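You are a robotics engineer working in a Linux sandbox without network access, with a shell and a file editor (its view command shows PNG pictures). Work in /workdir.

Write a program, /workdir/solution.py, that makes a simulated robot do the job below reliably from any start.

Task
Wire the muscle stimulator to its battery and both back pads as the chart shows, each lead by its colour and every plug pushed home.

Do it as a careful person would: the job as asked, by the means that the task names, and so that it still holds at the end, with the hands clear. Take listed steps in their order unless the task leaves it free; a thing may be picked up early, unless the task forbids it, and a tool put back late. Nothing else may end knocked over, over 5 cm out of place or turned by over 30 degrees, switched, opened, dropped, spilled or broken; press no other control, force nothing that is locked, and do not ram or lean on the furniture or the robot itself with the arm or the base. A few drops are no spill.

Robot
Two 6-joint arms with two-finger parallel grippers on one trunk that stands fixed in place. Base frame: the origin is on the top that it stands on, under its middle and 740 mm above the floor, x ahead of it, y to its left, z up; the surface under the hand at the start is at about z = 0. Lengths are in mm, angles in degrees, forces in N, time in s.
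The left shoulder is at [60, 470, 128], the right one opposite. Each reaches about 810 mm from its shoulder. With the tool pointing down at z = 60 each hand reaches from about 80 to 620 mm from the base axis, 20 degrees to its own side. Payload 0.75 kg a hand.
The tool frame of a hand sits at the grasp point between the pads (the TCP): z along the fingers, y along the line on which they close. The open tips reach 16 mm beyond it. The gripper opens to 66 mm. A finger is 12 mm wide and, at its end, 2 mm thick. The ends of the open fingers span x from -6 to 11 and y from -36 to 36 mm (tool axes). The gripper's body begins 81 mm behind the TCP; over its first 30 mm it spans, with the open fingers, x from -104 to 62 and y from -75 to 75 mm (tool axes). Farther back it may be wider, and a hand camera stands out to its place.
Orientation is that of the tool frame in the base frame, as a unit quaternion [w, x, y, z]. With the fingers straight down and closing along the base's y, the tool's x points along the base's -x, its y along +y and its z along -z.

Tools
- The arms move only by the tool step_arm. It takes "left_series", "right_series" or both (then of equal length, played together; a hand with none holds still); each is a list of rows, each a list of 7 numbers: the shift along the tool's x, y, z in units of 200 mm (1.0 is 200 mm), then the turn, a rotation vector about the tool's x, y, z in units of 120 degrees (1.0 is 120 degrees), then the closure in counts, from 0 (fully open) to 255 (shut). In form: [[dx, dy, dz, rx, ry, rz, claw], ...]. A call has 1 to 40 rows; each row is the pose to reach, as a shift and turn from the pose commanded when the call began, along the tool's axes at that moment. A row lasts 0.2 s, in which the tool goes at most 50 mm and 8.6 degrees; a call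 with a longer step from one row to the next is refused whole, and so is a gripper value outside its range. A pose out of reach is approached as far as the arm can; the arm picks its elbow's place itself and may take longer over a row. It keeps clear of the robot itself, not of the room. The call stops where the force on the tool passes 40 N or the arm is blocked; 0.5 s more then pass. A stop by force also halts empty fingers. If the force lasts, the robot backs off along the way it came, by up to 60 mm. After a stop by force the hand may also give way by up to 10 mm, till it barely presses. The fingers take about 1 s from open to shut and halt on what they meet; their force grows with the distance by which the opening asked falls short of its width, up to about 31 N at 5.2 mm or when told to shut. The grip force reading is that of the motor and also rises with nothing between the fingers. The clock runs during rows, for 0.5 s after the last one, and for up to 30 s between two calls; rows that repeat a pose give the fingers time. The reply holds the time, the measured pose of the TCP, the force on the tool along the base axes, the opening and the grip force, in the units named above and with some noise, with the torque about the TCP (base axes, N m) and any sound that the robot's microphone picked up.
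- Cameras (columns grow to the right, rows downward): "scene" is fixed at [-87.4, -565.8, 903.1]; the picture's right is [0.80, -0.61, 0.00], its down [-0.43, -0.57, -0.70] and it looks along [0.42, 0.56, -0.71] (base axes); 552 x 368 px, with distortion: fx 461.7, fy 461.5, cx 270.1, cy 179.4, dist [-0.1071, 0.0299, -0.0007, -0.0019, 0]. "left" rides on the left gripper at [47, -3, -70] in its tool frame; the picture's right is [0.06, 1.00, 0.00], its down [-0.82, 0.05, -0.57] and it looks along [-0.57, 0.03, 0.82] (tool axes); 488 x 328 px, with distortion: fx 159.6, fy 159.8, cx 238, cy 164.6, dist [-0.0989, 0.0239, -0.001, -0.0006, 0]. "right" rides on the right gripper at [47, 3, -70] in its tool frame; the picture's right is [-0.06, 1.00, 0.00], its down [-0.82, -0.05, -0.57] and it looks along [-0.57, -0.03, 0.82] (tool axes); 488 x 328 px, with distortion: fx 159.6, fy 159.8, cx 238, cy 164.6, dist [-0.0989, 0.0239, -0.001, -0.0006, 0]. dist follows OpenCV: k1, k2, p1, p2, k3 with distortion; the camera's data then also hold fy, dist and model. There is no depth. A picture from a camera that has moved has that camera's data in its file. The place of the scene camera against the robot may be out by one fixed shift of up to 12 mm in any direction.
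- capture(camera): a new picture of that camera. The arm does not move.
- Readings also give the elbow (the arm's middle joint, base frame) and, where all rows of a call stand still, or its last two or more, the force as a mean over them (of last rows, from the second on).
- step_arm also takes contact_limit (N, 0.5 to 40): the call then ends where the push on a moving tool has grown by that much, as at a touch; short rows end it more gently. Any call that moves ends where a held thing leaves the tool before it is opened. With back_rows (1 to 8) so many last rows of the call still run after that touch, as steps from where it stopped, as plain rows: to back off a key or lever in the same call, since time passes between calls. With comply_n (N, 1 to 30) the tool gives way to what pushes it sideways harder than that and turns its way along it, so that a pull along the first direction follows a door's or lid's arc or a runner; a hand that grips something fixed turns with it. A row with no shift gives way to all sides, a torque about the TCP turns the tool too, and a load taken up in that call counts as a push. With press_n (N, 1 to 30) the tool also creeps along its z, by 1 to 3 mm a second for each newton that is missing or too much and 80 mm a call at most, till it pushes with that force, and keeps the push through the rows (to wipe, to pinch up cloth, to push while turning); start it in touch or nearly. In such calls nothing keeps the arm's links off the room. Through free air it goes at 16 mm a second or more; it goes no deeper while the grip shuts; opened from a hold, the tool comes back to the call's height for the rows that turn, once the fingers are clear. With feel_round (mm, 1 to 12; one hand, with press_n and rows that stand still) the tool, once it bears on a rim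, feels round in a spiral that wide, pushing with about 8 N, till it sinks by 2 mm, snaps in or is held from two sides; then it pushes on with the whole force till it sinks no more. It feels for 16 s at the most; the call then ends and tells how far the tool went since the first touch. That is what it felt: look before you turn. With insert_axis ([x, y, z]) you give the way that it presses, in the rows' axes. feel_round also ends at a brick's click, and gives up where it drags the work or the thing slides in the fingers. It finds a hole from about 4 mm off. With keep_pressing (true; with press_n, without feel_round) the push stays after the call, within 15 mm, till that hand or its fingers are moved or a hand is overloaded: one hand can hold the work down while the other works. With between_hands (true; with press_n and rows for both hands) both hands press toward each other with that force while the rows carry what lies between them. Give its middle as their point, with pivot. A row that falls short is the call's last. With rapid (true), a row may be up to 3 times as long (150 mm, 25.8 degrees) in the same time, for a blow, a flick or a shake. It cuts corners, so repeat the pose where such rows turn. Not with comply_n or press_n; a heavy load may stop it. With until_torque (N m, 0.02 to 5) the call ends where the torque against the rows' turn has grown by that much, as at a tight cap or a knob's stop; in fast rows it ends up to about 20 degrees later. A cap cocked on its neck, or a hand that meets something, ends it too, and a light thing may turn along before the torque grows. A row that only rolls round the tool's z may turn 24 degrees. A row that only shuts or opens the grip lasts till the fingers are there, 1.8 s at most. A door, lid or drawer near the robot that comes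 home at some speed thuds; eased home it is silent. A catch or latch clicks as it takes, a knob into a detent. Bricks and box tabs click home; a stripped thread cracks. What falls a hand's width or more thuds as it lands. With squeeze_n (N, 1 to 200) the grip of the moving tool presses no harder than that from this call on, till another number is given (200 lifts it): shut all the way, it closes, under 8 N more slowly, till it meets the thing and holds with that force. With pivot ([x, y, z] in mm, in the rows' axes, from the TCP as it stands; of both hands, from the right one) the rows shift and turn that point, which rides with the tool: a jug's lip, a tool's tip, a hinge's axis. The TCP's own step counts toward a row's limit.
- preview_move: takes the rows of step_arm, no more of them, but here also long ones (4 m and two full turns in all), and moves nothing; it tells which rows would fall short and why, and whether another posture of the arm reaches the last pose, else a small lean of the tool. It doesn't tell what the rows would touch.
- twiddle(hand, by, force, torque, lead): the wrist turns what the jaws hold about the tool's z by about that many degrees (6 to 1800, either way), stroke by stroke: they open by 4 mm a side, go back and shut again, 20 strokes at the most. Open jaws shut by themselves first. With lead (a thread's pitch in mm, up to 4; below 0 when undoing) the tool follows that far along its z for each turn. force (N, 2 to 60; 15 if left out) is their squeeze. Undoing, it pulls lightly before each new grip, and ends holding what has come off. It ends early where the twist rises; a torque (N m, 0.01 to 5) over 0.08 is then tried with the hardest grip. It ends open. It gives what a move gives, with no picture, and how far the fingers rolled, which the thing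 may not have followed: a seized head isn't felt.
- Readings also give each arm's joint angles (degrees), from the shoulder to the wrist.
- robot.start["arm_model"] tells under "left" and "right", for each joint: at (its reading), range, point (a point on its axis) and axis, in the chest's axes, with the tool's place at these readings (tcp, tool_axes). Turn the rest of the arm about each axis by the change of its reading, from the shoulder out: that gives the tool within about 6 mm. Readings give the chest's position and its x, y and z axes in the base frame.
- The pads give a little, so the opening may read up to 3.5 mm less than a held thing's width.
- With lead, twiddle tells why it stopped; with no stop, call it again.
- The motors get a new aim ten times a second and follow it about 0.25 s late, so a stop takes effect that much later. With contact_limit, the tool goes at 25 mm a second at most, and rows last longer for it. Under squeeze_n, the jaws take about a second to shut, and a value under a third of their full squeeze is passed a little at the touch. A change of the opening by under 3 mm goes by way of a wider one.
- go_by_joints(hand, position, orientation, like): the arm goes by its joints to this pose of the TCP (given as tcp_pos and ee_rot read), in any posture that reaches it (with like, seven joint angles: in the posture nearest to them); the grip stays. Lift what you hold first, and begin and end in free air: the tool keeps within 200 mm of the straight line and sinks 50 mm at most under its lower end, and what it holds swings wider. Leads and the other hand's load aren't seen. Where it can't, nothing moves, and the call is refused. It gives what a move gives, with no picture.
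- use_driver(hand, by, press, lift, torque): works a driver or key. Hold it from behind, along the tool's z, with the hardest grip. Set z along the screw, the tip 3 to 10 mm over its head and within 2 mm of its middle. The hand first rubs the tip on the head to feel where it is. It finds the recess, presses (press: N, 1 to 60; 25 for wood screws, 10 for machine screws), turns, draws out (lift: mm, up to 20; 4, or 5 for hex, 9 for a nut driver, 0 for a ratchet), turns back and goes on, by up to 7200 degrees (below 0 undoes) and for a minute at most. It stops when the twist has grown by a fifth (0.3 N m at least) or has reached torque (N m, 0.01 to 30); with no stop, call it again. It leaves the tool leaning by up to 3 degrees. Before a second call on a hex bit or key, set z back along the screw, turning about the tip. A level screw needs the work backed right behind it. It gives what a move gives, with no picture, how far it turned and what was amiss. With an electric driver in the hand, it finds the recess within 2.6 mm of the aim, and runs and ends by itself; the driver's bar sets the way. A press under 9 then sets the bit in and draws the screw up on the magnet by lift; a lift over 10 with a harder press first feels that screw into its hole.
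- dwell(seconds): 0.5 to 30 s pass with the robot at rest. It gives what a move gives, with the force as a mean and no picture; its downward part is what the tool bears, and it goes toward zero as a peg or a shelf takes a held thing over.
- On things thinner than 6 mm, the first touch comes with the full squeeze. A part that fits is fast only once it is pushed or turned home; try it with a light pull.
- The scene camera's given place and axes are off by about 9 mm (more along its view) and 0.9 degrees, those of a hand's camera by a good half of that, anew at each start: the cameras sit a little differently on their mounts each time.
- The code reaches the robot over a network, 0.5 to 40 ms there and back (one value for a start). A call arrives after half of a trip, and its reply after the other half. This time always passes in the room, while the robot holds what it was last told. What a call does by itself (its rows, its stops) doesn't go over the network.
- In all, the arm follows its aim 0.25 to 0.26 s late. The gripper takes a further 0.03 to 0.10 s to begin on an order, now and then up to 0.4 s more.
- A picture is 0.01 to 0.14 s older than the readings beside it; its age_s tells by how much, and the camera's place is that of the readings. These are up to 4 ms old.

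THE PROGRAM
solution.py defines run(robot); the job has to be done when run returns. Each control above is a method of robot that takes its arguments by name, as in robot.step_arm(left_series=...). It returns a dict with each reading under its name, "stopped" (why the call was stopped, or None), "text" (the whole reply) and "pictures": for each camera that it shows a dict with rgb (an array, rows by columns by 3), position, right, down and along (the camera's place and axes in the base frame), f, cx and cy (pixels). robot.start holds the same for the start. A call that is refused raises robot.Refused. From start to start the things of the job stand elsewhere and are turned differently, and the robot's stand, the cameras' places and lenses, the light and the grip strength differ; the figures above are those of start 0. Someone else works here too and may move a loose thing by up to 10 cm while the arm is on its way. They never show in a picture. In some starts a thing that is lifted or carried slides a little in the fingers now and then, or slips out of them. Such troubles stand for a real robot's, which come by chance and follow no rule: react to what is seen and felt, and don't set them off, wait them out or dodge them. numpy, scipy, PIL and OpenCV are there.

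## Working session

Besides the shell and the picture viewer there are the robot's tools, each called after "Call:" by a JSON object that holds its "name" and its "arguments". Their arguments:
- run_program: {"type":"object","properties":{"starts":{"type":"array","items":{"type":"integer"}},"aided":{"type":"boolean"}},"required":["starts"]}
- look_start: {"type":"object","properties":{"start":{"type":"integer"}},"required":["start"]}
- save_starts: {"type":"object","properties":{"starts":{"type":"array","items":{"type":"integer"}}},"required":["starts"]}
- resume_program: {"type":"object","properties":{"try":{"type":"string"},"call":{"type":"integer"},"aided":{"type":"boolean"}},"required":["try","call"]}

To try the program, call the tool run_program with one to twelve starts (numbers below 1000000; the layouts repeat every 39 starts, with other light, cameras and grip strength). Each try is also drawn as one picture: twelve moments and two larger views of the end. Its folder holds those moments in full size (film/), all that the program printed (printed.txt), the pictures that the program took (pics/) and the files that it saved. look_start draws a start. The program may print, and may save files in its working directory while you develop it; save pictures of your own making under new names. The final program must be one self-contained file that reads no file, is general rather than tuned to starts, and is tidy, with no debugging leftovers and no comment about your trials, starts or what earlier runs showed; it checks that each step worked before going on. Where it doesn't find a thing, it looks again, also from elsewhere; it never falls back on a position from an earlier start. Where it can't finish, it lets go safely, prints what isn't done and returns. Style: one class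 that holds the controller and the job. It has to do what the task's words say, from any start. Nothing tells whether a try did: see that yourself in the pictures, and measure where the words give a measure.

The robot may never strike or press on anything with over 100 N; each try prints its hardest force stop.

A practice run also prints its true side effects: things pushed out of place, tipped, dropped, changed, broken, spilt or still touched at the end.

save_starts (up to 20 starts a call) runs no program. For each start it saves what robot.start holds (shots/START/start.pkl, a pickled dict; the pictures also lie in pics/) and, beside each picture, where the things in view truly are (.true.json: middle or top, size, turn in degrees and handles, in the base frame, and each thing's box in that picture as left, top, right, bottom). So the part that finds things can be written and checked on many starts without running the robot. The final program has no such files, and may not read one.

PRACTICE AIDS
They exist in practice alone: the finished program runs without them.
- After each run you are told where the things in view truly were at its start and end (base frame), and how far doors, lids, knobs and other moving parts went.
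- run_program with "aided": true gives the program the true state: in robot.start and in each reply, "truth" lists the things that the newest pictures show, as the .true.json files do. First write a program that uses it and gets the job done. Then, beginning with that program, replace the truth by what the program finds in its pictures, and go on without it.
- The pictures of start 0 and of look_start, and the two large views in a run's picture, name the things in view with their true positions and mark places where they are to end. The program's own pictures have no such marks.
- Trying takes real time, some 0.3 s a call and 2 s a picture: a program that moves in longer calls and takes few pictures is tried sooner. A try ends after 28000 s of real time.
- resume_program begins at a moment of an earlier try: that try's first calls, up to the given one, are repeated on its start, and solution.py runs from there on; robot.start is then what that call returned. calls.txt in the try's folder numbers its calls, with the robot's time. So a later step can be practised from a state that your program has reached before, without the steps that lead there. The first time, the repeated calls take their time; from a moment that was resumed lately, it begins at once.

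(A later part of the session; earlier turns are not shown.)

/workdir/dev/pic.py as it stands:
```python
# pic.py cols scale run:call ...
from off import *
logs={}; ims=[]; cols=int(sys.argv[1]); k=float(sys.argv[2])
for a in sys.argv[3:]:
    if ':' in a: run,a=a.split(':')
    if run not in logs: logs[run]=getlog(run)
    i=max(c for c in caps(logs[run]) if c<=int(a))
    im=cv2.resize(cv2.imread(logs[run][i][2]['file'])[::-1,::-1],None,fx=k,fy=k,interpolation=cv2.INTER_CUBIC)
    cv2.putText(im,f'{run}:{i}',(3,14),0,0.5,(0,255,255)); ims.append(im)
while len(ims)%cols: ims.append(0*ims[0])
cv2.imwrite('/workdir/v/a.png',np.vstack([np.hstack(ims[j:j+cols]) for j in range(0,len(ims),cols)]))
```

Call:
{"name": "run_program", "arguments": {"starts": [153,154,155,156,157,158,159,160,161,162,163,165], "aided": false}}

```text
start 153: the program ran to its end; ended at 604 s after 552 calls; force stops 0; side effects: none; picture: runs/030_start153/film.png
truly, at the start (base frame, mm): green lead middle [187.0, 82.0, 3.0]; green plug middle [162.0, 344.0, 8.0], turned 6.0 degrees; green plug middle [210.0, -181.0, 8.0], turned -176.0 degrees; red lead middle [266.0, -13.0, 3.0]; red plug middle [241.0, 249.0, 8.0], turned 114.0 degrees; red plug middle [290.0, -276.0, 8.0], turned 168.0 degrees; black lead middle [279.0, 108.0, 3.0]; black plug middle [260.0, 369.0, 8.0], turned 5.0 degrees; black plug middle [296.0, -153.0, 8.0], turned -177.0 degrees; blue lead middle [358.0, -85.0, 3.0]; blue plug middle [323.0, 177.0, 8.0], turned -173.0 degrees; blue plug middle [396.0, -346.0, 8.0], turned 9.0 degrees; yellow lead middle [387.0, 138.0, 3.0]; yellow plug middle [381.0, 401.0, 8.0], turned -179.0 degrees; yellow plug middle [395.0, -126.0, 8.0], turned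 2.0 degrees; battery box middle [485.0, 178.0, 40.0], turned -90.0 degrees
truly, at the end (base frame, mm): green lead middle [298.0, -129.0, 15.0]; green plug middle [423.0, -54.0, 40.0], turned -89.0 degrees; green plug middle [423.0, -260.0, 40.0], turned -102.0 degrees; red lead middle [301.0, 154.0, 19.0]; red plug middle [423.0, 281.0, 40.0], turned -84.0 degrees; red plug middle [423.0, 42.0, 40.0], turned -89.0 degrees; black lead middle [321.0, 92.0, 20.0]; black plug middle [421.0, 178.0, 40.0], turned 89.0 degrees; black plug middle [421.0, 90.0, 39.0], turned 88.0 degrees; blue lead middle [319.0, -89.0, 18.0]; blue plug middle [423.0, -101.0, 40.0], turned -90.0 degrees; blue plug middle [422.0, -200.0, 40.0], turned -91.0 degrees; yellow lead middle [318.0, 165.0, 13.0]; yellow plug middle [423.0, 340.0, 40.0], turned -79.0 degrees; yellow plug middle [423.0, -6.0, 40.0], turned 94.0 degrees; ridged roller middle [295.0, -424.0, 24.0], turned -90.0 degrees
All ten plugs are home.

start 154: the program ran to its end; ended at 691 s after 658 calls; force stops 0; side effects: none; picture: runs/030_start154/film.png
truly, at the start (base frame, mm): green lead middle [187.0, -51.0, 3.0]; green plug middle [185.0, 213.0, 8.0], turned 1.0 degrees; green plug middle [186.0, -315.0, 8.0], turned 179.0 degrees; red lead middle [271.0, -49.0, 3.0]; red plug middle [311.0, 211.0, 8.0], turned 173.0 degrees; red plug middle [233.0, -310.0, 8.0], turned -4.0 degrees; black lead middle [298.0, 97.0, 3.0]; black plug middle [298.0, 356.0, 8.0], turned -5.0 degrees; black plug middle [290.0, -161.0, 8.0], turned 178.0 degrees; blue lead middle [330.0, 27.0, 3.0]; blue plug middle [318.0, 291.0, 8.0], turned -178.0 degrees; blue plug middle [343.0, -237.0, 8.0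], turned 4.0 degrees; yellow lead middle [369.0, 100.0, 3.0]; yellow plug middle [346.0, 362.0, 8.0], turned -176.0 degrees; yellow plug middle [394.0, -163.0, 8.0], turned 6.0 degrees; right back pad middle [480.0, -224.0, 48.0], turned -86.0 degrees
truly, at the end (base frame, mm): green lead middle [289.0, -146.0, 17.0]; green plug middle [420.0, -54.0, 40.0], turned -89.0 degrees; green plug middle [420.0, -259.0, 40.0], turned -87.0 degrees; red lead middle [294.0, 157.0, 15.0]; red plug middle [422.0, 280.0, 40.0], turned 84.0 degrees; red plug middle [421.0, 42.0, 40.0], turned -90.0 degrees; black lead middle [302.0, 118.0, 21.0]; black plug middle [420.0, 179.0, 40.0], turned -92.0 degrees; black plug middle [419.0, 90.0, 40.0], turned 93.0 degrees; blue lead middle [335.0, -91.0, 16.0]; blue plug middle [420.0, -102.0, 40.0], turned 90.0 degrees; blue plug middle [415.0, -200.0, 40.0], turned 94.0 degrees; yellow lead middle [330.0, 162.0, 14.0]; yellow plug middle [423.0, 340.0, 40.0], turned -89.0 degrees; yellow plug middle [421.0, -6.0, 40.0], turned 91.0 degrees; ridged roller middle [295.0, -424.0, 24.0], turned -90.0 degrees
Setback: another lead was caught in the fingers.
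Setback: another lead was caught in the fingers.
Setback: another lead was caught in the fingers.
Setback: another lead was caught in the fingers.
Setback: another lead was caught in the fingers.
All ten plugs are home.

start 155: the program ran to its end; ended at 583 s after 571 calls; force stops 0; side effects: none; picture: runs/030_start155/film.png
truly, at the start (base frame, mm): green lead middle [194.0, 145.0, 3.0]; green plug middle [215.0, 408.0, 8.0], turned -4.0 degrees; green plug middle [172.0, -118.0, 8.0], turned 174.0 degrees; red lead middle [238.0, -71.0, 3.0]; red plug middle [237.0, 193.0, 8.0], turned 130.0 degrees; red plug middle [239.0, -335.0, 8.0], turned 164.0 degrees; black lead middle [275.0, 127.0, 3.0]; black plug middle [264.0, 388.0, 8.0], turned 3.0 degrees; black plug middle [283.0, -135.0, 8.0], turned -179.0 degrees; blue lead middle [311.0, -93.0, 3.0]; blue plug middle [306.0, 171.0, 8.0], turned -179.0 degrees; blue plug middle [323.0, -356.0, 8.0], turned 1.0 degrees; yellow lead middle [333.0, 24.0, 3.0]; yellow plug middle [363.0, 286.0, 8.0], turned 172.0 degrees; yellow plug middle [304.0, -238.0, 8.0], turned -3.0 degrees; muscle stimulator middle [472.0, 0.0, 43.0], turned -88.0 degrees
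truly, at the end (base frame, mm): green lead middle [291.0, -142.0, 18.0]; green plug middle [417.0, -52.0, 40.0], turned -87.0 degrees; green plug middle [423.0, -267.0, 40.0], turned -93.0 degrees; red lead middle [288.0, 147.0, 16.0]; red plug middle [399.0, 294.0, 40.0], turned 84.0 degrees; red plug middle [411.0, 43.0, 40.0], turned -86.0 degrees; black lead middle [281.0, 133.0, 18.0]; black plug middle [407.0, 184.0, 40.0], turned -89.0 degrees; black plug middle [406.0, 91.0, 40.0], turned -87.0 degrees; blue lead middle [332.0, -113.0, 21.0]; blue plug middle [420.0, -100.0, 40.0], turned 92.0 degrees; blue plug middle [424.0, -207.0, 40.0], turned -89.0 degrees; yellow lead middle [327.0, 156.0, 17.0]; yellow plug middle [405.0, 354.0, 40.0], turned -98.0 degrees; yellow plug middle [414.0, -4.0, 40.0], turned 97.0 degrees; ridged roller middle [295.0, -424.0, 24.0], turned -90.0 degrees
All ten plugs are home.

start 156: the program ran to its end; ended at 669 s after 656 calls; force stops 0; side effects: none; picture: runs/030_start156/film.png
truly, at the start (base frame, mm): green lead middle [205.0, 277.0, 3.0]; green plug middle [221.0, 541.0, 8.0], turned -3.0 degrees; green plug middle [187.0, 14.0, 8.0], turned 175.0 degrees; red lead middle [274.0, 25.0, 4.0]; red plug middle [281.0, 274.0, 11.0], turned 162.0 degrees; red plug middle [326.0, -229.0, 8.0], turned 11.0 degrees; black lead middle [241.0, 213.0, 3.0]; black plug middle [257.0, 474.0, 8.0], turned 0.0 degrees; black plug middle [242.0, -47.0, 8.0], turned -169.0 degrees; blue lead middle [283.0, 97.0, 3.0]; blue plug middle [262.0, 358.0, 8.0], turned -166.0 degrees; blue plug middle [266.0, -163.0, 8.0], turned 6.0 degrees; yellow lead middle [324.0, 192.0, 3.0]; yellow plug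 middle [325.0, 456.0, 8.0], turned 179.0 degrees; yellow plug middle [326.0, -72.0, 8.0], turned 1.0 degrees; ball roller middle [245.0, -437.0, 24.0], turned -90.0 degrees
truly, at the end (base frame, mm): green lead middle [249.0, -28.0, 16.0]; green plug middle [373.0, 46.0, 40.0], turned -87.0 degrees; green plug middle [369.0, -173.0, 40.0], turned -94.0 degrees; red lead middle [291.0, 201.0, 19.0]; red plug middle [370.0, 383.0, 40.0], turned 89.0 degrees; red plug middle [373.0, 142.0, 40.0], turned 90.0 degrees; black lead middle [252.0, 209.0, 15.0]; black plug middle [368.0, 277.0, 40.0], turned -79.0 degrees; black plug middle [370.0, 190.0, 40.0], turned -90.0 degrees; blue lead middle [293.0, 33.0, 22.0]; blue plug middle [373.0, -2.0, 40.0], turned 80.0 degrees; blue plug middle [371.0, -113.0, 40.0], turned -93.0 degrees; yellow lead middle [287.0, 244.0, 15.0]; yellow plug middle [372.0, 443.0, 40.0], turned -92.0 degrees; yellow plug middle [373.0, 94.0, 40.0], turned -90.0 degrees; ball roller middle [245.0, -437.0, 24.0], turned -90.0 degrees
Setback: no yellow plug is seen in socket A.
All ten plugs are home.

start 157: the program ran to its end; ended at 515 s after 488 calls; force stops 0; side effects: none; picture: runs/030_start157/film.png
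truly, at the start (base frame, mm): green lead middle [176.0, -50.0, 3.0]; green plug middle [181.0, -313.0, 8.0], turned -180.0 degrees; red lead middle [249.0, -124.0, 3.0]; red plug middle [264.0, 139.0, 8.0], turned 126.0 degrees; red plug middle [234.0, -388.0, 8.0], turned 160.0 degrees; black lead middle [297.0, -53.0, 3.0]; black plug middle [296.0, 209.0, 8.0], turned 1.0 degrees; black plug middle [295.0, -315.0, 8.0], turned 179.0 degrees; blue lead middle [349.0, -125.0, 3.0]; blue plug middle [351.0, 139.0, 8.0], turned 179.0 degrees; blue plug middle [350.0, -389.0, 8.0], turned 1.0 degrees; yellow lead middle [375.0, -19.0, 3.0]; yellow plug middle [361.0, 245.0, 8.0], turned -177.0 degrees; yellow plug middle [392.0, -282.0, 8.0], turned 4.0 degrees; battery box middle [480.0, 75.0, 40.0], turned -91.0 degrees; right back pad middle [473.0, -344.0, 48.0], turned -92.0 degrees
truly, at the end (base frame, mm): green lead middle [284.0, -242.0, 19.0]; green plug middle [412.0, -159.0, 40.0], turned -88.0 degrees; green plug middle [411.0, -372.0, 40.0], turned -93.0 degrees; red lead middle [290.0, 63.0, 16.0]; red plug middle [423.0, 181.0, 40.0], turned 89.0 degrees; red plug middle [409.0, -64.0, 40.0], turned -88.0 degrees; black lead middle [289.0, 4.0, 17.0]; black plug middle [415.0, 75.0, 40.0], turned 88.0 degrees; black plug middle [405.0, -16.0, 40.0], turned 92.0 degrees; blue lead middle [325.0, -208.0, 18.0]; blue plug middle [413.0, -207.0, 40.0], turned 92.0 degrees; blue plug middle [413.0, -312.0, 40.0], turned 85.0 degrees; yellow lead middle [333.0, 57.0, 14.0]; yellow plug middle [424.0, 240.0, 40.0], turned -89.0 degrees; yellow plug middle [410.0, -112.0, 40.0], turned 93.0 degrees; ridged roller middle [295.0, -524.0, 24.0], turned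 -90.0 degrees
All ten plugs are home.

start 158: the program ran to its end; ended at 588 s after 529 calls; force stops 0; side effects: none; picture: runs/030_start158/film.png
truly, at the start (base frame, mm): green lead middle [218.0, 43.0, 3.0]; green plug middle [211.0, 307.0, 8.0], turned 2.0 degrees; green plug middle [225.0, -221.0, 8.0], turned -179.0 degrees; red lead middle [239.0, -106.0, 3.0]; red plug middle [243.0, 158.0, 8.0], turned 0.0 degrees; red plug middle [232.0, -370.0, 8.0], turned 178.0 degrees; black lead middle [283.0, 17.0, 3.0]; black plug middle [275.0, 279.0, 8.0], turned 2.0 degrees; black plug middle [289.0, -245.0, 8.0], turned -179.0 degrees; blue lead middle [332.0, -54.0, 3.0]; blue plug middle [333.0, 210.0, 8.0], turned 179.0 degrees; blue plug middle [333.0, -318.0, 8.0], turned 1.0 degrees; yellow lead middle [378.0, -53.0, 3.0]; yellow plug middle [371.0, 211.0, 8.0], turned -179.0 degrees; yellow plug middle [388.0, -316.0, 8.0], turned 3.0 degrees; battery box middle [485.0, 128.0, 40.0], turned -90.0 degrees
truly, at the end (base frame, mm): green lead middle [282.0, -195.0, 21.0]; green plug middle [422.0, -104.0, 40.0], turned 89.0 degrees; green plug middle [405.0, -317.0, 40.0], turned -91.0 degrees; red lead middle [291.0, 104.0, 15.0]; red plug middle [417.0, 222.0, 40.0], turned 99.0 degrees; red plug middle [424.0, -8.0, 40.0], turned -91.0 degrees; black lead middle [294.0, 64.0, 15.0]; black plug middle [421.0, 128.0, 39.0], turned 68.0 degrees; black plug middle [421.0, 40.0, 39.0], turned -94.0 degrees; blue lead middle [296.0, -160.0, 19.0]; blue plug middle [423.0, -152.0, 40.0], turned -90.0 degrees; blue plug middle [408.0, -257.0, 40.0], turned -92.0 degrees; yellow lead middle [360.0, 73.0, 16.0];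 yellow plug middle [407.0, 281.0, 40.0], turned 100.0 degrees; yellow plug middle [423.0, -56.0, 40.0], turned 90.0 degrees; ridged roller middle [295.0, -474.0, 24.0], turned -90.0 degrees
All ten plugs are home.

start 159: the program ran to its end; ended at 594 s after 552 calls; force stops 0; side effects: none; picture: runs/030_start159/film.png
truly, at the start (base frame, mm): green lead middle [172.0, -60.0, 3.0]; green plug middle [202.0, 202.0, 8.0], turned -6.0 degrees; red lead middle [273.0, 149.0, 3.0]; red plug middle [307.0, 410.0, 8.0], turned -7.0 degrees; red plug middle [235.0, -112.0, 8.0], turned 172.0 degrees; black lead middle [260.0, 53.0, 3.0]; black plug middle [239.0, 313.0, 8.0], turned 5.0 degrees; black plug middle [282.0, -207.0, 8.0], turned -177.0 degrees; blue lead middle [322.0, 20.0, 3.0]; blue plug middle [321.0, 284.0, 8.0], turned 180.0 degrees; blue plug middle [325.0, -244.0, 8.0], turned 1.0 degrees; yellow lead middle [366.0, 107.0, 3.0]; yellow plug middle [354.0, 371.0, 8.0], turned -178.0 degrees; yellow plug middle [381.0, -157.0, 8.0], turned 4.0 degrees; right back pad middle [472.0, -230.0, 48.0], turned -85.0 degrees; muscle stimulator middle [485.0, -6.0, 43.0], turned -90.0 degrees
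truly, at the end (base frame, mm): green lead middle [288.0, -148.0, 16.0]; green plug middle [423.0, -54.0, 40.0], turned -89.0 degrees; green plug middle [414.0, -264.0, 40.0], turned -89.0 degrees; red lead middle [294.0, 160.0, 16.0]; red plug middle [423.0, 280.0, 40.0], turned -89.0 degrees; red plug middle [423.0, 42.0, 40.0], turned -91.0 degrees; black lead middle [299.0, 84.0, 31.0]; black plug middle [406.0, 174.0, 39.0], turned -96.0 degrees; black plug middle [421.0, 90.0, 40.0], turned 90.0 degrees; blue lead middle [324.0, -97.0, 15.0]; blue plug middle [423.0, -102.0, 40.0], turned 90.0 degrees; blue plug middle [410.0, -204.0, 40.0], turned 95.0 degrees; yellow lead middle [317.0, 165.0, 15.0]; yellow plug middle [422.0, 340.0, 40.0], turned -83.0 degrees; yellow plug middle [423.0, -6.0, 40.0], turned 92.0 degrees; ridged roller middle [295.0, -424.0, 24.0], turned -90.0 degrees
All ten plugs are home.

start 160: the program ran to its end; ended at 667 s after 623 calls; force stops 0; side effects: none; picture: runs/030_start160/film.png
truly, at the start (base frame, mm): green lead middle [150.0, 96.0, 3.0]; green plug middle [154.0, 360.0, 8.0], turned 0.0 degrees; green plug middle [143.0, -167.0, 8.0], turned 178.0 degrees; red lead middle [202.0, -5.0, 3.0]; red plug middle [182.0, 258.0, 8.0], turned 134.0 degrees; red plug middle [221.0, -268.0, 8.0], turned 168.0 degrees; black lead middle [252.0, 108.0, 3.0]; black plug middle [242.0, 369.0, 8.0], turned 3.0 degrees; black plug middle [260.0, -154.0, 8.0], turned -179.0 degrees; blue lead middle [323.0, -32.0, 3.0]; blue plug middle [350.0, 230.0, 8.0], turned 173.0 degrees; blue plug middle [292.0, -294.0, 8.0], turned -5.0 degrees; yellow lead middle [304.0, 60.0, 3.0]; yellow plug middle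 [296.0, 324.0, 8.0], turned -178.0 degrees; yellow plug middle [318.0, -204.0, 8.0], turned 6.0 degrees; cork pad middle [405.0, -450.0, 14.0], turned -90.0 degrees
truly, at the end (base frame, mm): green lead middle [225.0, -144.0, 16.0]; green plug middle [353.0, -57.0, 40.0], turned -84.0 degrees; green plug middle [359.0, -260.0, 40.0], turned -100.0 degrees; red lead middle [240.0, 142.0, 16.0]; red plug middle [368.0, 281.0, 40.0], turned 87.0 degrees; red plug middle [348.0, 39.0, 40.0], turned 93.0 degrees; black lead middle [278.0, 160.0, 20.0]; black plug middle [372.0, 179.0, 40.0], turned -91.0 degrees; black plug middle [343.0, 86.0, 40.0], turned -84.0 degrees; blue lead middle [282.0, -81.0, 14.0]; blue plug middle [356.0, -105.0, 40.0], turned -83.0 degrees; blue plug middle [363.0, -200.0, 40.0], turned 87.0 degrees; yellow lead middle [274.0, 146.0, 18.0]; yellow plug middle [372.0, 341.0, 40.0], turned 84.0 degrees; yellow plug middle [351.0, -9.0, 40.0], turned 93.0 degrees; ridged roller middle [245.0, -424.0, 24.0], turned -90.0 degrees
All ten plugs are home.

start 161: the program ran to its end; ended at 529 s after 520 calls; force stops 0; side effects: none; picture: runs/030_start161/film.png
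truly, at the start (base frame, mm): green lead middle [163.0, -9.0, 3.0]; green plug middle [142.0, 254.0, 8.0], turned 5.0 degrees; green plug middle [182.0, -272.0, 8.0], turned -177.0 degrees; red lead middle [234.0, 84.0, 3.0]; red plug middle [226.0, 348.0, 8.0], turned 131.0 degrees; red plug middle [242.0, -179.0, 8.0], turned 165.0 degrees; black lead middle [308.0, 152.0, 3.0]; black plug middle [329.0, 413.0, 8.0], turned -2.0 degrees; black plug middle [291.0, -110.0, 8.0], turned -180.0 degrees; blue lead middle [333.0, -13.0, 3.0]; blue plug middle [339.0, 250.0, 8.0], turned 177.0 degrees; blue plug middle [323.0, -276.0, 8.0], turned -1.0 degrees; yellow lead middle [323.0, -45.0, 3.0]; yellow plug middle [381.0, 213.0, 8.0], turned 170.0 degrees; yellow plug middle [261.0, -302.0, 8.0], turned -13.0 degrees; battery box middle [483.0, 173.0, 40.0], turned -92.0 degrees
truly, at the end (base frame, mm): green lead middle [291.0, -154.0, 17.0]; green plug middle [422.0, -62.0, 40.0], turned -88.0 degrees; green plug middle [419.0, -276.0, 40.0], turned -90.0 degrees; red lead middle [294.0, 161.0, 16.0]; red plug middle [424.0, 280.0, 40.0], turned -83.0 degrees; red plug middle [421.0, 34.0, 40.0], turned -90.0 degrees; black lead middle [292.0, 155.0, 19.0]; black plug middle [419.0, 175.0, 40.0], turned -91.0 degrees; black plug middle [417.0, 82.0, 39.0], turned -91.0 degrees; blue lead middle [311.0, -107.0, 17.0]; blue plug middle [423.0, -110.0, 40.0], turned -89.0 degrees; blue plug middle [420.0, -216.0, 40.0], turned -91.0 degrees; yellow lead middle [330.0, 146.0, 15.0]; yellow plug middle [424.0, 340.0, 40.0], turned 90.0 degrees; yellow plug middle [420.0, -14.0, 40.0], turned 92.0 degrees; ridged roller middle [295.0, -424.0, 24.0], turned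 -90.0 degrees
All ten plugs are home.

start 162: the program ran to its end; ended at 566 s after 534 calls; force stops 0; side effects: none; picture: runs/030_start162/film.png
truly, at the start (base frame, mm): green lead middle [229.0, 164.0, 3.0]; green plug middle [241.0, 427.0, 8.0], turned -2.0 degrees; green plug middle [215.0, -100.0, 8.0], turned 176.0 degrees; red lead middle [257.0, -69.0, 3.0]; red plug middle [386.0, 124.0, 8.0], turned -70.0 degrees; red plug middle [221.0, -323.0, 8.0], turned 175.0 degrees; black lead middle [286.0, 95.0, 3.0]; black plug middle [257.0, 351.0, 8.0], turned 7.0 degrees; black plug middle [352.0, -156.0, 8.0], turned -163.0 degrees; blue lead middle [311.0, -26.0, 3.0]; blue plug middle [322.0, 237.0, 8.0], turned -174.0 degrees; blue plug middle [292.0, -288.0, 8.0], turned -3.0 degrees; yellow lead middle [364.0, 30.0, 3.0]; yellow plug middle [363.0, 294.0, 8.0], turned 179.0 degrees; yellow plug middle [366.0, -234.0, 8.0], turned 1.0 degrees; right back pad middle [459.0, -239.0, 48.0], turned -92.0 degrees
truly, at the end (base frame, mm): green lead middle [273.0, -134.0, 19.0]; green plug middle [406.0, -52.0, 40.0], turned -90.0 degrees; green plug middle [396.0, -267.0, 40.0], turned -91.0 degrees; red lead middle [297.0, 141.0, 17.0]; red plug middle [422.0, 294.0, 40.0], turned 90.0 degrees; red plug middle [403.0, 43.0, 40.0], turned -88.0 degrees; black lead middle [307.0, 99.0, 18.0]; black plug middle [422.0, 178.0, 40.0], turned 91.0 degrees; black plug middle [399.0, 91.0, 40.0], turned -87.0 degrees; blue lead middle [322.0, -71.0, 23.0]; blue plug middle [408.0, -100.0, 40.0], turned 91.0 degrees; blue plug middle [398.0, -207.0, 40.0], turned -92.0 degrees; yellow lead middle [342.0, 148.0, 17.0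]; yellow plug middle [424.0, 354.0, 40.0], turned 94.0 degrees; yellow plug middle [405.0, -4.0, 40.0], turned 93.0 degrees; ridged roller middle [295.0, -424.0, 24.0], turned -90.0 degrees
Setback: no room to lay the blue plug down.
All ten plugs are home.

start 163: the program ran to its end; ended at 567 s after 536 calls; force stops 0; side effects: none; picture: runs/030_start163/film.png
truly, at the start (base frame, mm): green lead middle [194.0, 37.0, 3.0]; green plug middle [190.0, 300.0, 8.0], turned 3.0 degrees; green plug middle [197.0, -227.0, 8.0], turned -180.0 degrees; red lead middle [207.0, -39.0, 3.0]; red plug middle [170.0, 215.0, 8.0], turned -3.0 degrees; red plug middle [259.0, -293.0, 8.0], turned -170.0 degrees; black lead middle [319.0, 128.0, 3.0]; black plug middle [338.0, 389.0, 8.0], turned -4.0 degrees; black plug middle [294.0, -131.0, 8.0], turned 177.0 degrees; blue lead middle [316.0, -38.0, 3.0]; blue plug middle [298.0, 225.0, 8.0], turned -178.0 degrees; blue plug middle [333.0, -300.0, 8.0], turned 3.0 degrees; yellow lead middle [364.0, 54.0, 3.0]; yellow plug middle [345.0, 317.0, 8.0], turned -177.0 degrees; yellow plug middle [385.0, -209.0, 8.0], turned 5.0 degrees; muscle stimulator middle [475.0, -13.0, 43.0], turned -88.0 degrees
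truly, at the end (base frame, mm): green lead middle [321.0, -105.0, 19.0]; green plug middle [422.0, -58.0, 40.0], turned -91.0 degrees; green plug middle [411.0, -271.0, 40.0], turned -87.0 degrees; red lead middle [301.0, 137.0, 17.0]; red plug middle [422.0, 280.0, 40.0], turned -88.0 degrees; red plug middle [422.0, 38.0, 40.0], turned -91.0 degrees; black lead middle [307.0, 115.0, 18.0]; black plug middle [420.0, 178.0, 40.0], turned -91.0 degrees; black plug middle [421.0, 85.0, 40.0], turned -92.0 degrees; blue lead middle [324.0, -93.0, 23.0]; blue plug middle [421.0, -106.0, 40.0], turned 89.0 degrees; blue plug middle [405.0, -212.0, 40.0], turned -82.0 degrees; yellow lead middle [333.0, 153.0, 14.0]; yellow plug middle [422.0, 340.0, 40.0], turned -90.0 degrees; yellow plug middle [422.0, -10.0, 40.0], turned 90.0 degrees; ridged roller middle [295.0, -424.0, 24.0], turned -90.0 degrees
All ten plugs are home.

start 165: the program ran to its end; ended at 612 s after 581 calls; force stops 0; side effects: none; picture: runs/030_start165/film.png
truly, at the start (base frame, mm): green lead middle [186.0, 38.0, 3.0]; green plug middle [155.0, 300.0, 8.0], turned 7.0 degrees; green plug middle [214.0, -224.0, 8.0], turned -174.0 degrees; red lead middle [354.0, -57.0, 3.0]; red plug middle [352.0, 206.0, 8.0], turned -176.0 degrees; red plug middle [350.0, -318.0, 8.0], turned -5.0 degrees; black lead middle [291.0, 116.0, 3.0]; black plug middle [283.0, 378.0, 8.0], turned 3.0 degrees; black plug middle [298.0, -145.0, 8.0], turned -179.0 degrees; blue lead middle [355.0, 28.0, 4.0]; blue plug middle [342.0, 287.0, 8.0], turned -3.0 degrees; blue plug middle [313.0, -221.0, 8.0], turned 157.0 degrees; yellow lead middle [383.0, 83.0, 3.0]; yellow plug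 middle [387.0, 347.0, 8.0], turned 179.0 degrees; yellow plug middle [382.0, -181.0, 8.0], turned 0.0 degrees; right back pad middle [469.0, -233.0, 48.0], turned -90.0 degrees
truly, at the end (base frame, mm): green lead middle [282.0, -144.0, 17.0]; green plug middle [417.0, -62.0, 40.0], turned -86.0 degrees; green plug middle [407.0, -262.0, 40.0], turned -97.0 degrees; red lead middle [333.0, 114.0, 16.0]; red plug middle [422.0, 280.0, 40.0], turned -89.0 degrees; red plug middle [414.0, 34.0, 40.0], turned -86.0 degrees; black lead middle [266.0, 110.0, 18.0]; black plug middle [390.0, 171.0, 40.0], turned -88.0 degrees; black plug middle [409.0, 81.0, 40.0], turned -89.0 degrees; blue lead middle [312.0, -102.0, 18.0]; blue plug middle [421.0, -110.0, 40.0], turned 93.0 degrees; blue plug middle [408.0, -202.0, 40.0], turned 90.0 degrees; yellow lead middle [323.0, 145.0, 14.0]; yellow plug middle [422.0, 340.0, 40.0], turned -90.0 degrees; yellow plug middle [416.0, -14.0, 40.0], turned -88.0 degrees; ridged roller middle [295.0, -424.0, 24.0], turned -90.0 degrees
All ten plugs are home.
```

```bash
cd /workdir/runs; echo 156; grep -E "NEXT|take |follow|PUSHED|push |SETBACK|GAP|back out|SAYS|refresh|TAUT" 030_start156/notes.txt | grep -B26 -A14 "SETBACK" | cut -c1-120; echo 162;  grep -E "NEXT|take |SETBACK|lay |PUSHED|closed|grip" 030_start162/notes.txt | grep -B7 -A8 "SETBACK" | cut -c1-120; echo 154; grep -E "NEXT|take |SETBACK|lay |snags|closed" 030_start154/notes.txt | grep -B8 -A3 "SETBACK" | cut -c1-120
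```

```text
156
[341 901s]   follow True [-0.72 -0.18 -0.54]
[343 905s]   follow True [0.1  0.05 0.19]
[345 909s]   follow True [ 0.12 -0.14 -0.01]
[346 911s] push B left 0 slack 5.36 [0. 0. 0.]
[358 941s] step_arm SAYS ['heard: snap']
[359 943s] PUSHED B True True top 5.91
[363 948s]   refresh left pad True [ 1.16 -0.56 -2.29] 2
[363 949s] GAP B [ 0.1 -0.5]
[363 949s] == NEXT A ['yellow(317,317 h76 s0.79 c0.0)']
[364 949s] preview_move SAYS ['every row is in reach']
[367 954s] preview_move SAYS ['every row is in reach']
[371 958s] preview_move SAYS ['every row is in reach']
[371 958s] take yellow(336,362 h82) barrel 0 crowd 0.71 NEAR left True 0 15 0
[392 1046s]   refresh left pad False [0. 0. 0.] 0
[395 1057s]   refresh left pad True [-0.01  0.84 -0.42] 3
[399 1077s]   follow True [-0.14  0.2   0.03]
[401 1081s]   follow True [-0.01  0.18  0.09]
[403 1085s]   follow True [ 0.17 -0.39  0.15]
[406 1091s] push A left 0 slack 0 [0. 0. 0.]
[413 1105s] PUSHED A False False top 4.84
[415 1110s] back out True
[417 1113s]   follow True [-0.14  0.26  0.06]
[418 1115s] push A left 0 slack 0 [0. 0. 0.]
[433 1145s] PUSHED A True False top 5.22
[437 1152s]   refresh left pad True [-9.45  0.82 -3.11] 2
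[437 1153s] GAP A None
[437 1153s] SETBACK no yellow plug is seen in socket A
[437 1153s] == NEXT A []
[442 1160s] preview_move SAYS ['every row is in reach']
[446 1164s] preview_move SAYS ['every row is in reach']
[446 1164s] take yellow(351,465 h8) barrel 0 crowd 0.0 apart left True 0 15 0
[456 1185s]   refresh left pad False [0. 0. 0.] 0
[459 1193s]   refresh left pad True [-1.36 -0.07 -0.05] 3
[462 1203s]   follow True [-0.41  0.32 -0.21]
[464 1207s]   follow True [ 0.11 -0.39  0.18]
[466 1210s]   follow True [0.26 0.31 0.04]
[467 1212s] push A left 0 slack 0 [0. 0. 0.]
[479 1229s] step_arm SAYS ['heard: snap']
[480 1231s] PUSHED A True True top 7.39
[484 1235s]   refresh left pad True [ 0.36 -0.43 -1.3 ] 2
[484 1235s] GAP A [1. 0.]
162
[61 152s] PUSHED 2 True True top 3.1
[65 158s] == NEXT 4 ['blue(320,236 h95 s0.94 c0.0)', 'blue(284,-289 h-95 s0.75 c0.0)']
[69 168s] take blue(322,234 h95) top 0 crowd 0.0 NEAR left False 0 0 0
[79 189s]   closed 14.9 8.5 [319.88 233.87  24.12] [0.6, -1.5, 4.3] 8
[81 197s]   grip [  1.53 -14.3 ] [-2.4  0.   0. ] 0.13 14.9
[83 201s]   grip [  1.53 -14.3 ] [-2.   0.   1.5] 0.13 14.9
[86 224s]   grip [  1.53 -14.3 ] [ 5.6  0.  30.5] 0.21 14.9
[86 224s] SETBACK no room to lay the blue plug down
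[88 228s]   grip [  1.53 -14.3 ] [-2.6  0.  -3. ] 0.14 14.9
[94 249s] == NEXT 4 ['blue(280,-9 h-3 s0.97 c0.0)', 'blue(284,-289 h-95 s0.75 c0.0)']
[97 256s] take blue(280,-11 h-3) barrel 0 crowd 0.0 NEAR right True 0 15 0
[106 267s]   closed 14.9 8.2 [277.47 -11.36  20.02] [-0.6, -1.5, 3.6] 8
[108 275s]   grip [  1.85 -10.46] [-0.6  0.   0. ] 0.27 14.9
[109 279s]   closed 14.2 29.7 [258.4   -9.01 108.44] [0.5, 1.3, -5.0]
[114 295s]   grip [  1.85 -10.46] [-0.6  0.   0.5] 0.32 14.2
[116 299s]   grip [  1.85 -10.46] [-0.5  0.   0.5] 0.3 14.2
154
[298 683s] == NEXT B ['red(328,211 h59 s0.87 c0.0)']
[301 690s] take red(329,209 h57) barrel 0 crowd 0.11 NEAR left True 0 15 0
[308 704s]   closed 14.8 7.3 [326.91 206.59  21.28] [-1.1, -0.7, 4.9] 8
[310 714s]   snags [  0   0 165   0   0] False
[312 720s]   snags [  0   0 173   0   0] False
[314 731s]   snags [  0   0 146   0   0] False
[316 737s]   snags [ 15   0 156   0   0] False
[318 747s]   snags [  0   0 124   0   0] False
[324 769s] SETBACK another lead was caught in the fingers
[324 769s] == NEXT B ['red(328,210 h43 s0.88 c0.0)']
[326 772s] take red(328,210 h43) top 0 crowd 0.0 apart left False 0 0 0
[332 780s]   closed 14.3 27.8 [327.8  210.81  23.11] [-0.4, 0.0, 4.6] 200
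[334 785s]   snags [  0   0 122   0   0] False
[336 790s]   snags [  0   0 135   0   0] False
[338 795s]   snags [  0   0 135   0   0] False
[340 802s]   snags [  0   0 133   0   0] False
[342 810s]   snags [  0   0 102   0   0] False
[348 830s] SETBACK another lead was caught in the fingers
[348 830s] == NEXT B ['red(329,212 h26 s0.91 c0.0)']
[350 833s] take red(329,212 h26) barrel 0 crowd 0.04 apart left True 0 15 0
[355 839s]   closed 14.3 27.9 [325.07 211.51  20.97] [-2.5, 0.6, 3.0] 200
[357 846s]   snags [  0   0 242   0   0] False
[359 851s]   snags [  0   0 227   0   0] False
[361 856s]   snags [  0   0 243   0   0] False
[363 862s]   snags [  0   0 244   0   0] False
[365 869s]   snags [  0   0 233   0   0] False
[371 888s] SETBACK another lead was caught in the fingers
[371 888s] == NEXT B ['red(329,214 h21 s0.86 c0.0)']
[373 890s] take red(300,203 h21) cable 31 crowd 0.0 NEAR left False 0 0 0
[379 906s]   closed 3.1 5.2 [300.86 202.78  18.4 ] [0.4, 0.9, 5.2] 8
--
[392 958s] == NEXT B ['red(302,204 h14 s0.89 c0.1)']
[394 961s] take red(302,204 h13) barrel 0 crowd 0.43 NEAR left True 0 15 0
[401 977s]   closed 14.8 7.0 [298.61 204.1   22.47] [-0.7, -0.8, 5.4] 8
[403 984s]   snags [  0   0 229   0   0] False
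[405 989s]   snags [  0   0 227   0   0] False
[407 995s]   snags [  0   0 207   0   0] False
[409 1001s]   snags [  0   0 215   0   0] False
[411 1006s]   snags [  0   0 219   0   0] False
[417 1023s] SETBACK another lead was caught in the fingers
[417 1023s] == NEXT B ['red(300,205 h11 s0.90 c0.1)']
[419 1025s] take red(300,205 h11) barrel 0 crowd 0.04 apart left True 0 15 0
[424 1032s]   closed 14.3 27.8 [298.24 205.3   21.81] [-0.8, -1.0, 2.9] 200
[426 1038s]   snags [  0   0 212   0   0] False
[428 1043s]   snags [  0   0 213   0   0] False
[430 1047s]   snags [  0   0 218   0   0] False
[432 1053s]   snags [  0   0 233   0   0] False
[434 1057s]   snags [  0   0 212   0   0] False
[440 1072s] SETBACK another lead was caught in the fingers
[440 1072s] == NEXT D ['green(190,-317 h-80 s0.87 c0.0)']
[446 1079s] take green(188,-318 h-79) barrel 0 crowd 0.0 apart right True 0 15 0
[451 1086s]   closed 14.3 27.9 [ 187.97 -314.6    22.38] [0.5, 2.5, 4.4] 200
```

```bash
cd /workdir/dev; python3 pic.py 3 1.0 030_start154:301 310 334 357 403 426 030_start156:403 417 437 030_start162:81 86 88; awk -F'[][ ]' '$2>=403 && $2<=437' ../runs/030_start156/notes.txt | cut -c1-100; grep -E "NEXT|take |SETBACK|lay |snags" ../runs/030_start154/notes.txt | tail -22 | cut -c1-100
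```

```text
[403 1085s]   grip [  1.12 -12.55] [ -2.9   0.  -26. ] 0.13 14.3
[403 1085s]   follow True [ 0.17 -0.39  0.15]
[406 1091s]   settle 3 [-1.26 -0.22 -0.02]
[406 1091s] push A left 0 slack 0 [0. 0. 0.]
[407 1094s]     f 0.0 [-1.  -0.4  0.5] [ 0.1 -0. ] [-4  1  1]
[408 1096s]     f 0.0 [-0.8 -0.1 -2.1] [-0.3 -0.3] [-7  1  1]
[409 1098s]     f 1.2 [-0.5 -0.1  0.1] [ 0.  -0.2] [-3  0 -6]
[410 1100s]     f 2.4 [-0.2 -0.   0.5] [-0.  -0.2] [-11   2   4]
[411 1101s]     f 3.6 [-0.1 -0.2 -0.9] [ 0.1 -0.4] [-14   0   3]
[412 1103s]     f 4.8 [0.5 0.1 0.4] [-0.4 -0.1] [-9  1 -2]
[413 1105s]     f 0.0 [ 0.6 -2.1  0.6] [-0.9  0. ] [ 1 -1  0]
[413 1105s] PUSHED A False False top 4.84
[415 1110s]   grip [  1.12 -12.55] [  5.   0. -14.] 0.11 14.3
[415 1110s] back out True
[416 1112s]   settle 1 [ 0.82 -1.09  0.29]
[417 1113s]   grip [  1.12 -12.55] [ 8.   0.  -1.5] 0.09 14.3
[417 1113s]   follow True [-0.14  0.26  0.06]
[418 1115s]   settle 1 [-0.18  0.02 -0.05]
[418 1115s] push A left 0 slack 0 [0. 0. 0.]
[419 1117s]     f 0.0 [-1.8  0.1  1.6] [0.2 0. ] [-6 -1 -1]
[420 1118s]     f 0.0 [-0.  -0.1 -0.3] [ 0.1 -0.1] [-6  0  1]
[421 1120s]     f 0.4 [ 0.7 -0.1 -0.7] [ 0.2 -0.3] [-8  0  0]
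[422 1121s]     f 1.6 [ 0.8 -0.  -1.3] [-0.4 -0.4] [-10  -1   1]
[423 1123s]     f 2.8 [ 1.1 -0.4 -1.5] [-0.2 -0.4] [-13   0   3]
[424 1124s]     f 4.0 [ 1.9 -0.3 -0.7] [-0.3 -0.3] [-12   0   0]
[425 1126s]     f 5.2 [6.2 0.3 2.6] [-0.1  0.9] [-6  2 -1]
[426 1128s]     f 3.2 [10.  -0.4  2.8] [-0.3  0.7] [-9 -1  0]
[427 1130s]     f 1.4 [10.9 -0.   0.1] [-0.1  0. ] [-8  3  0]
[428 1132s]     f 2.6 [12.7  0.2  0.8] [1.1 0.2] [-10   2   1]
[429 1134s]     f 3.6 [16.9  0.4  2.3] [2.8 0.7] [-9  2  0]
[430 1137s]     f 1.6 [18.4  0.6 -0.3] [ 3.1 -0.1] [-9  1  0]
[431 1139s]     f 2.7 [19.5  0.4 -0.2] [ 3.  -0.2] [-11  -1   1]
[432 1142s]     f 3.9 [22.4  1.4  1.3] [3.1 0.2] [-12   1   0]
[433 1145s]     f 0.0 [22.7  0.7  1.6] [3.1 0.2] [1 0 0]
[433 1145s] PUSHED A True False top 5.22
[437 1152s]   refresh left pad True [-9.45  0.82 -3.11] 2
[437 1153s] GAP A None
[437 1153s] SETBACK no yellow plug is seen in socket A
[437 1153s] checkpoint  437
[437 1153s] == NEXT A []
[437 1153s] scan yellow
[426 1038s]   snags [  0   0 212   0   0] False
[428 1043s]   snags [  0   0 213   0   0] False
[430 1047s]   snags [  0   0 218   0   0] False
[432 1053s]   snags [  0   0 233   0   0] False
[434 1057s]   snags [  0   0 212   0   0] False
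[440 1072s] SETBACK another lead was caught in the fingers
[440 1072s] == NEXT D ['green(190,-317 h-80 s0.87 c0.0)']
[446 1079s] take green(188,-318 h-79) barrel 0 crowd 0.0 apart right True 0 15 0
[453 1090s]   snags [0 0 9 0 0] False
[483 1144s] == NEXT A ['yellow(347,379 h128 s0.89 c0.0)']
[487 1151s] take yellow(347,379 h129) barrel 0 crowd 0.0 apart left True 0 15 0
[494 1162s]   snags [0 0 0 0 0] False
[521 1215s] == NEXT OUT ['black(283,395 h91 s0.88 c0.0)']
[529 1223s] take black(227,411 h101) barrel 0 crowd 0.0 apart left True 0 15 0
[536 1236s]   snags [0 0 0 0 0] False
[560 1289s] == NEXT B ['red(300,206 h10 s0.88 c0.1)']
[562 1291s] take red(324,211 h11) pin -25 crowd 0.0 apart left False 0 0 0
[570 1303s]   snags [0 0 1 0 0] False
[576 1315s] lay left [343.   215.27]
[582 1331s] == NEXT B ['red(342,216 h8 s0.97 c0.0)']
[584 1334s] take red(341,216 h8) barrel 0 crowd 0.0 apart left True 0 15 0
[591 1346s]   snags [0 0 0 0 0] False
```

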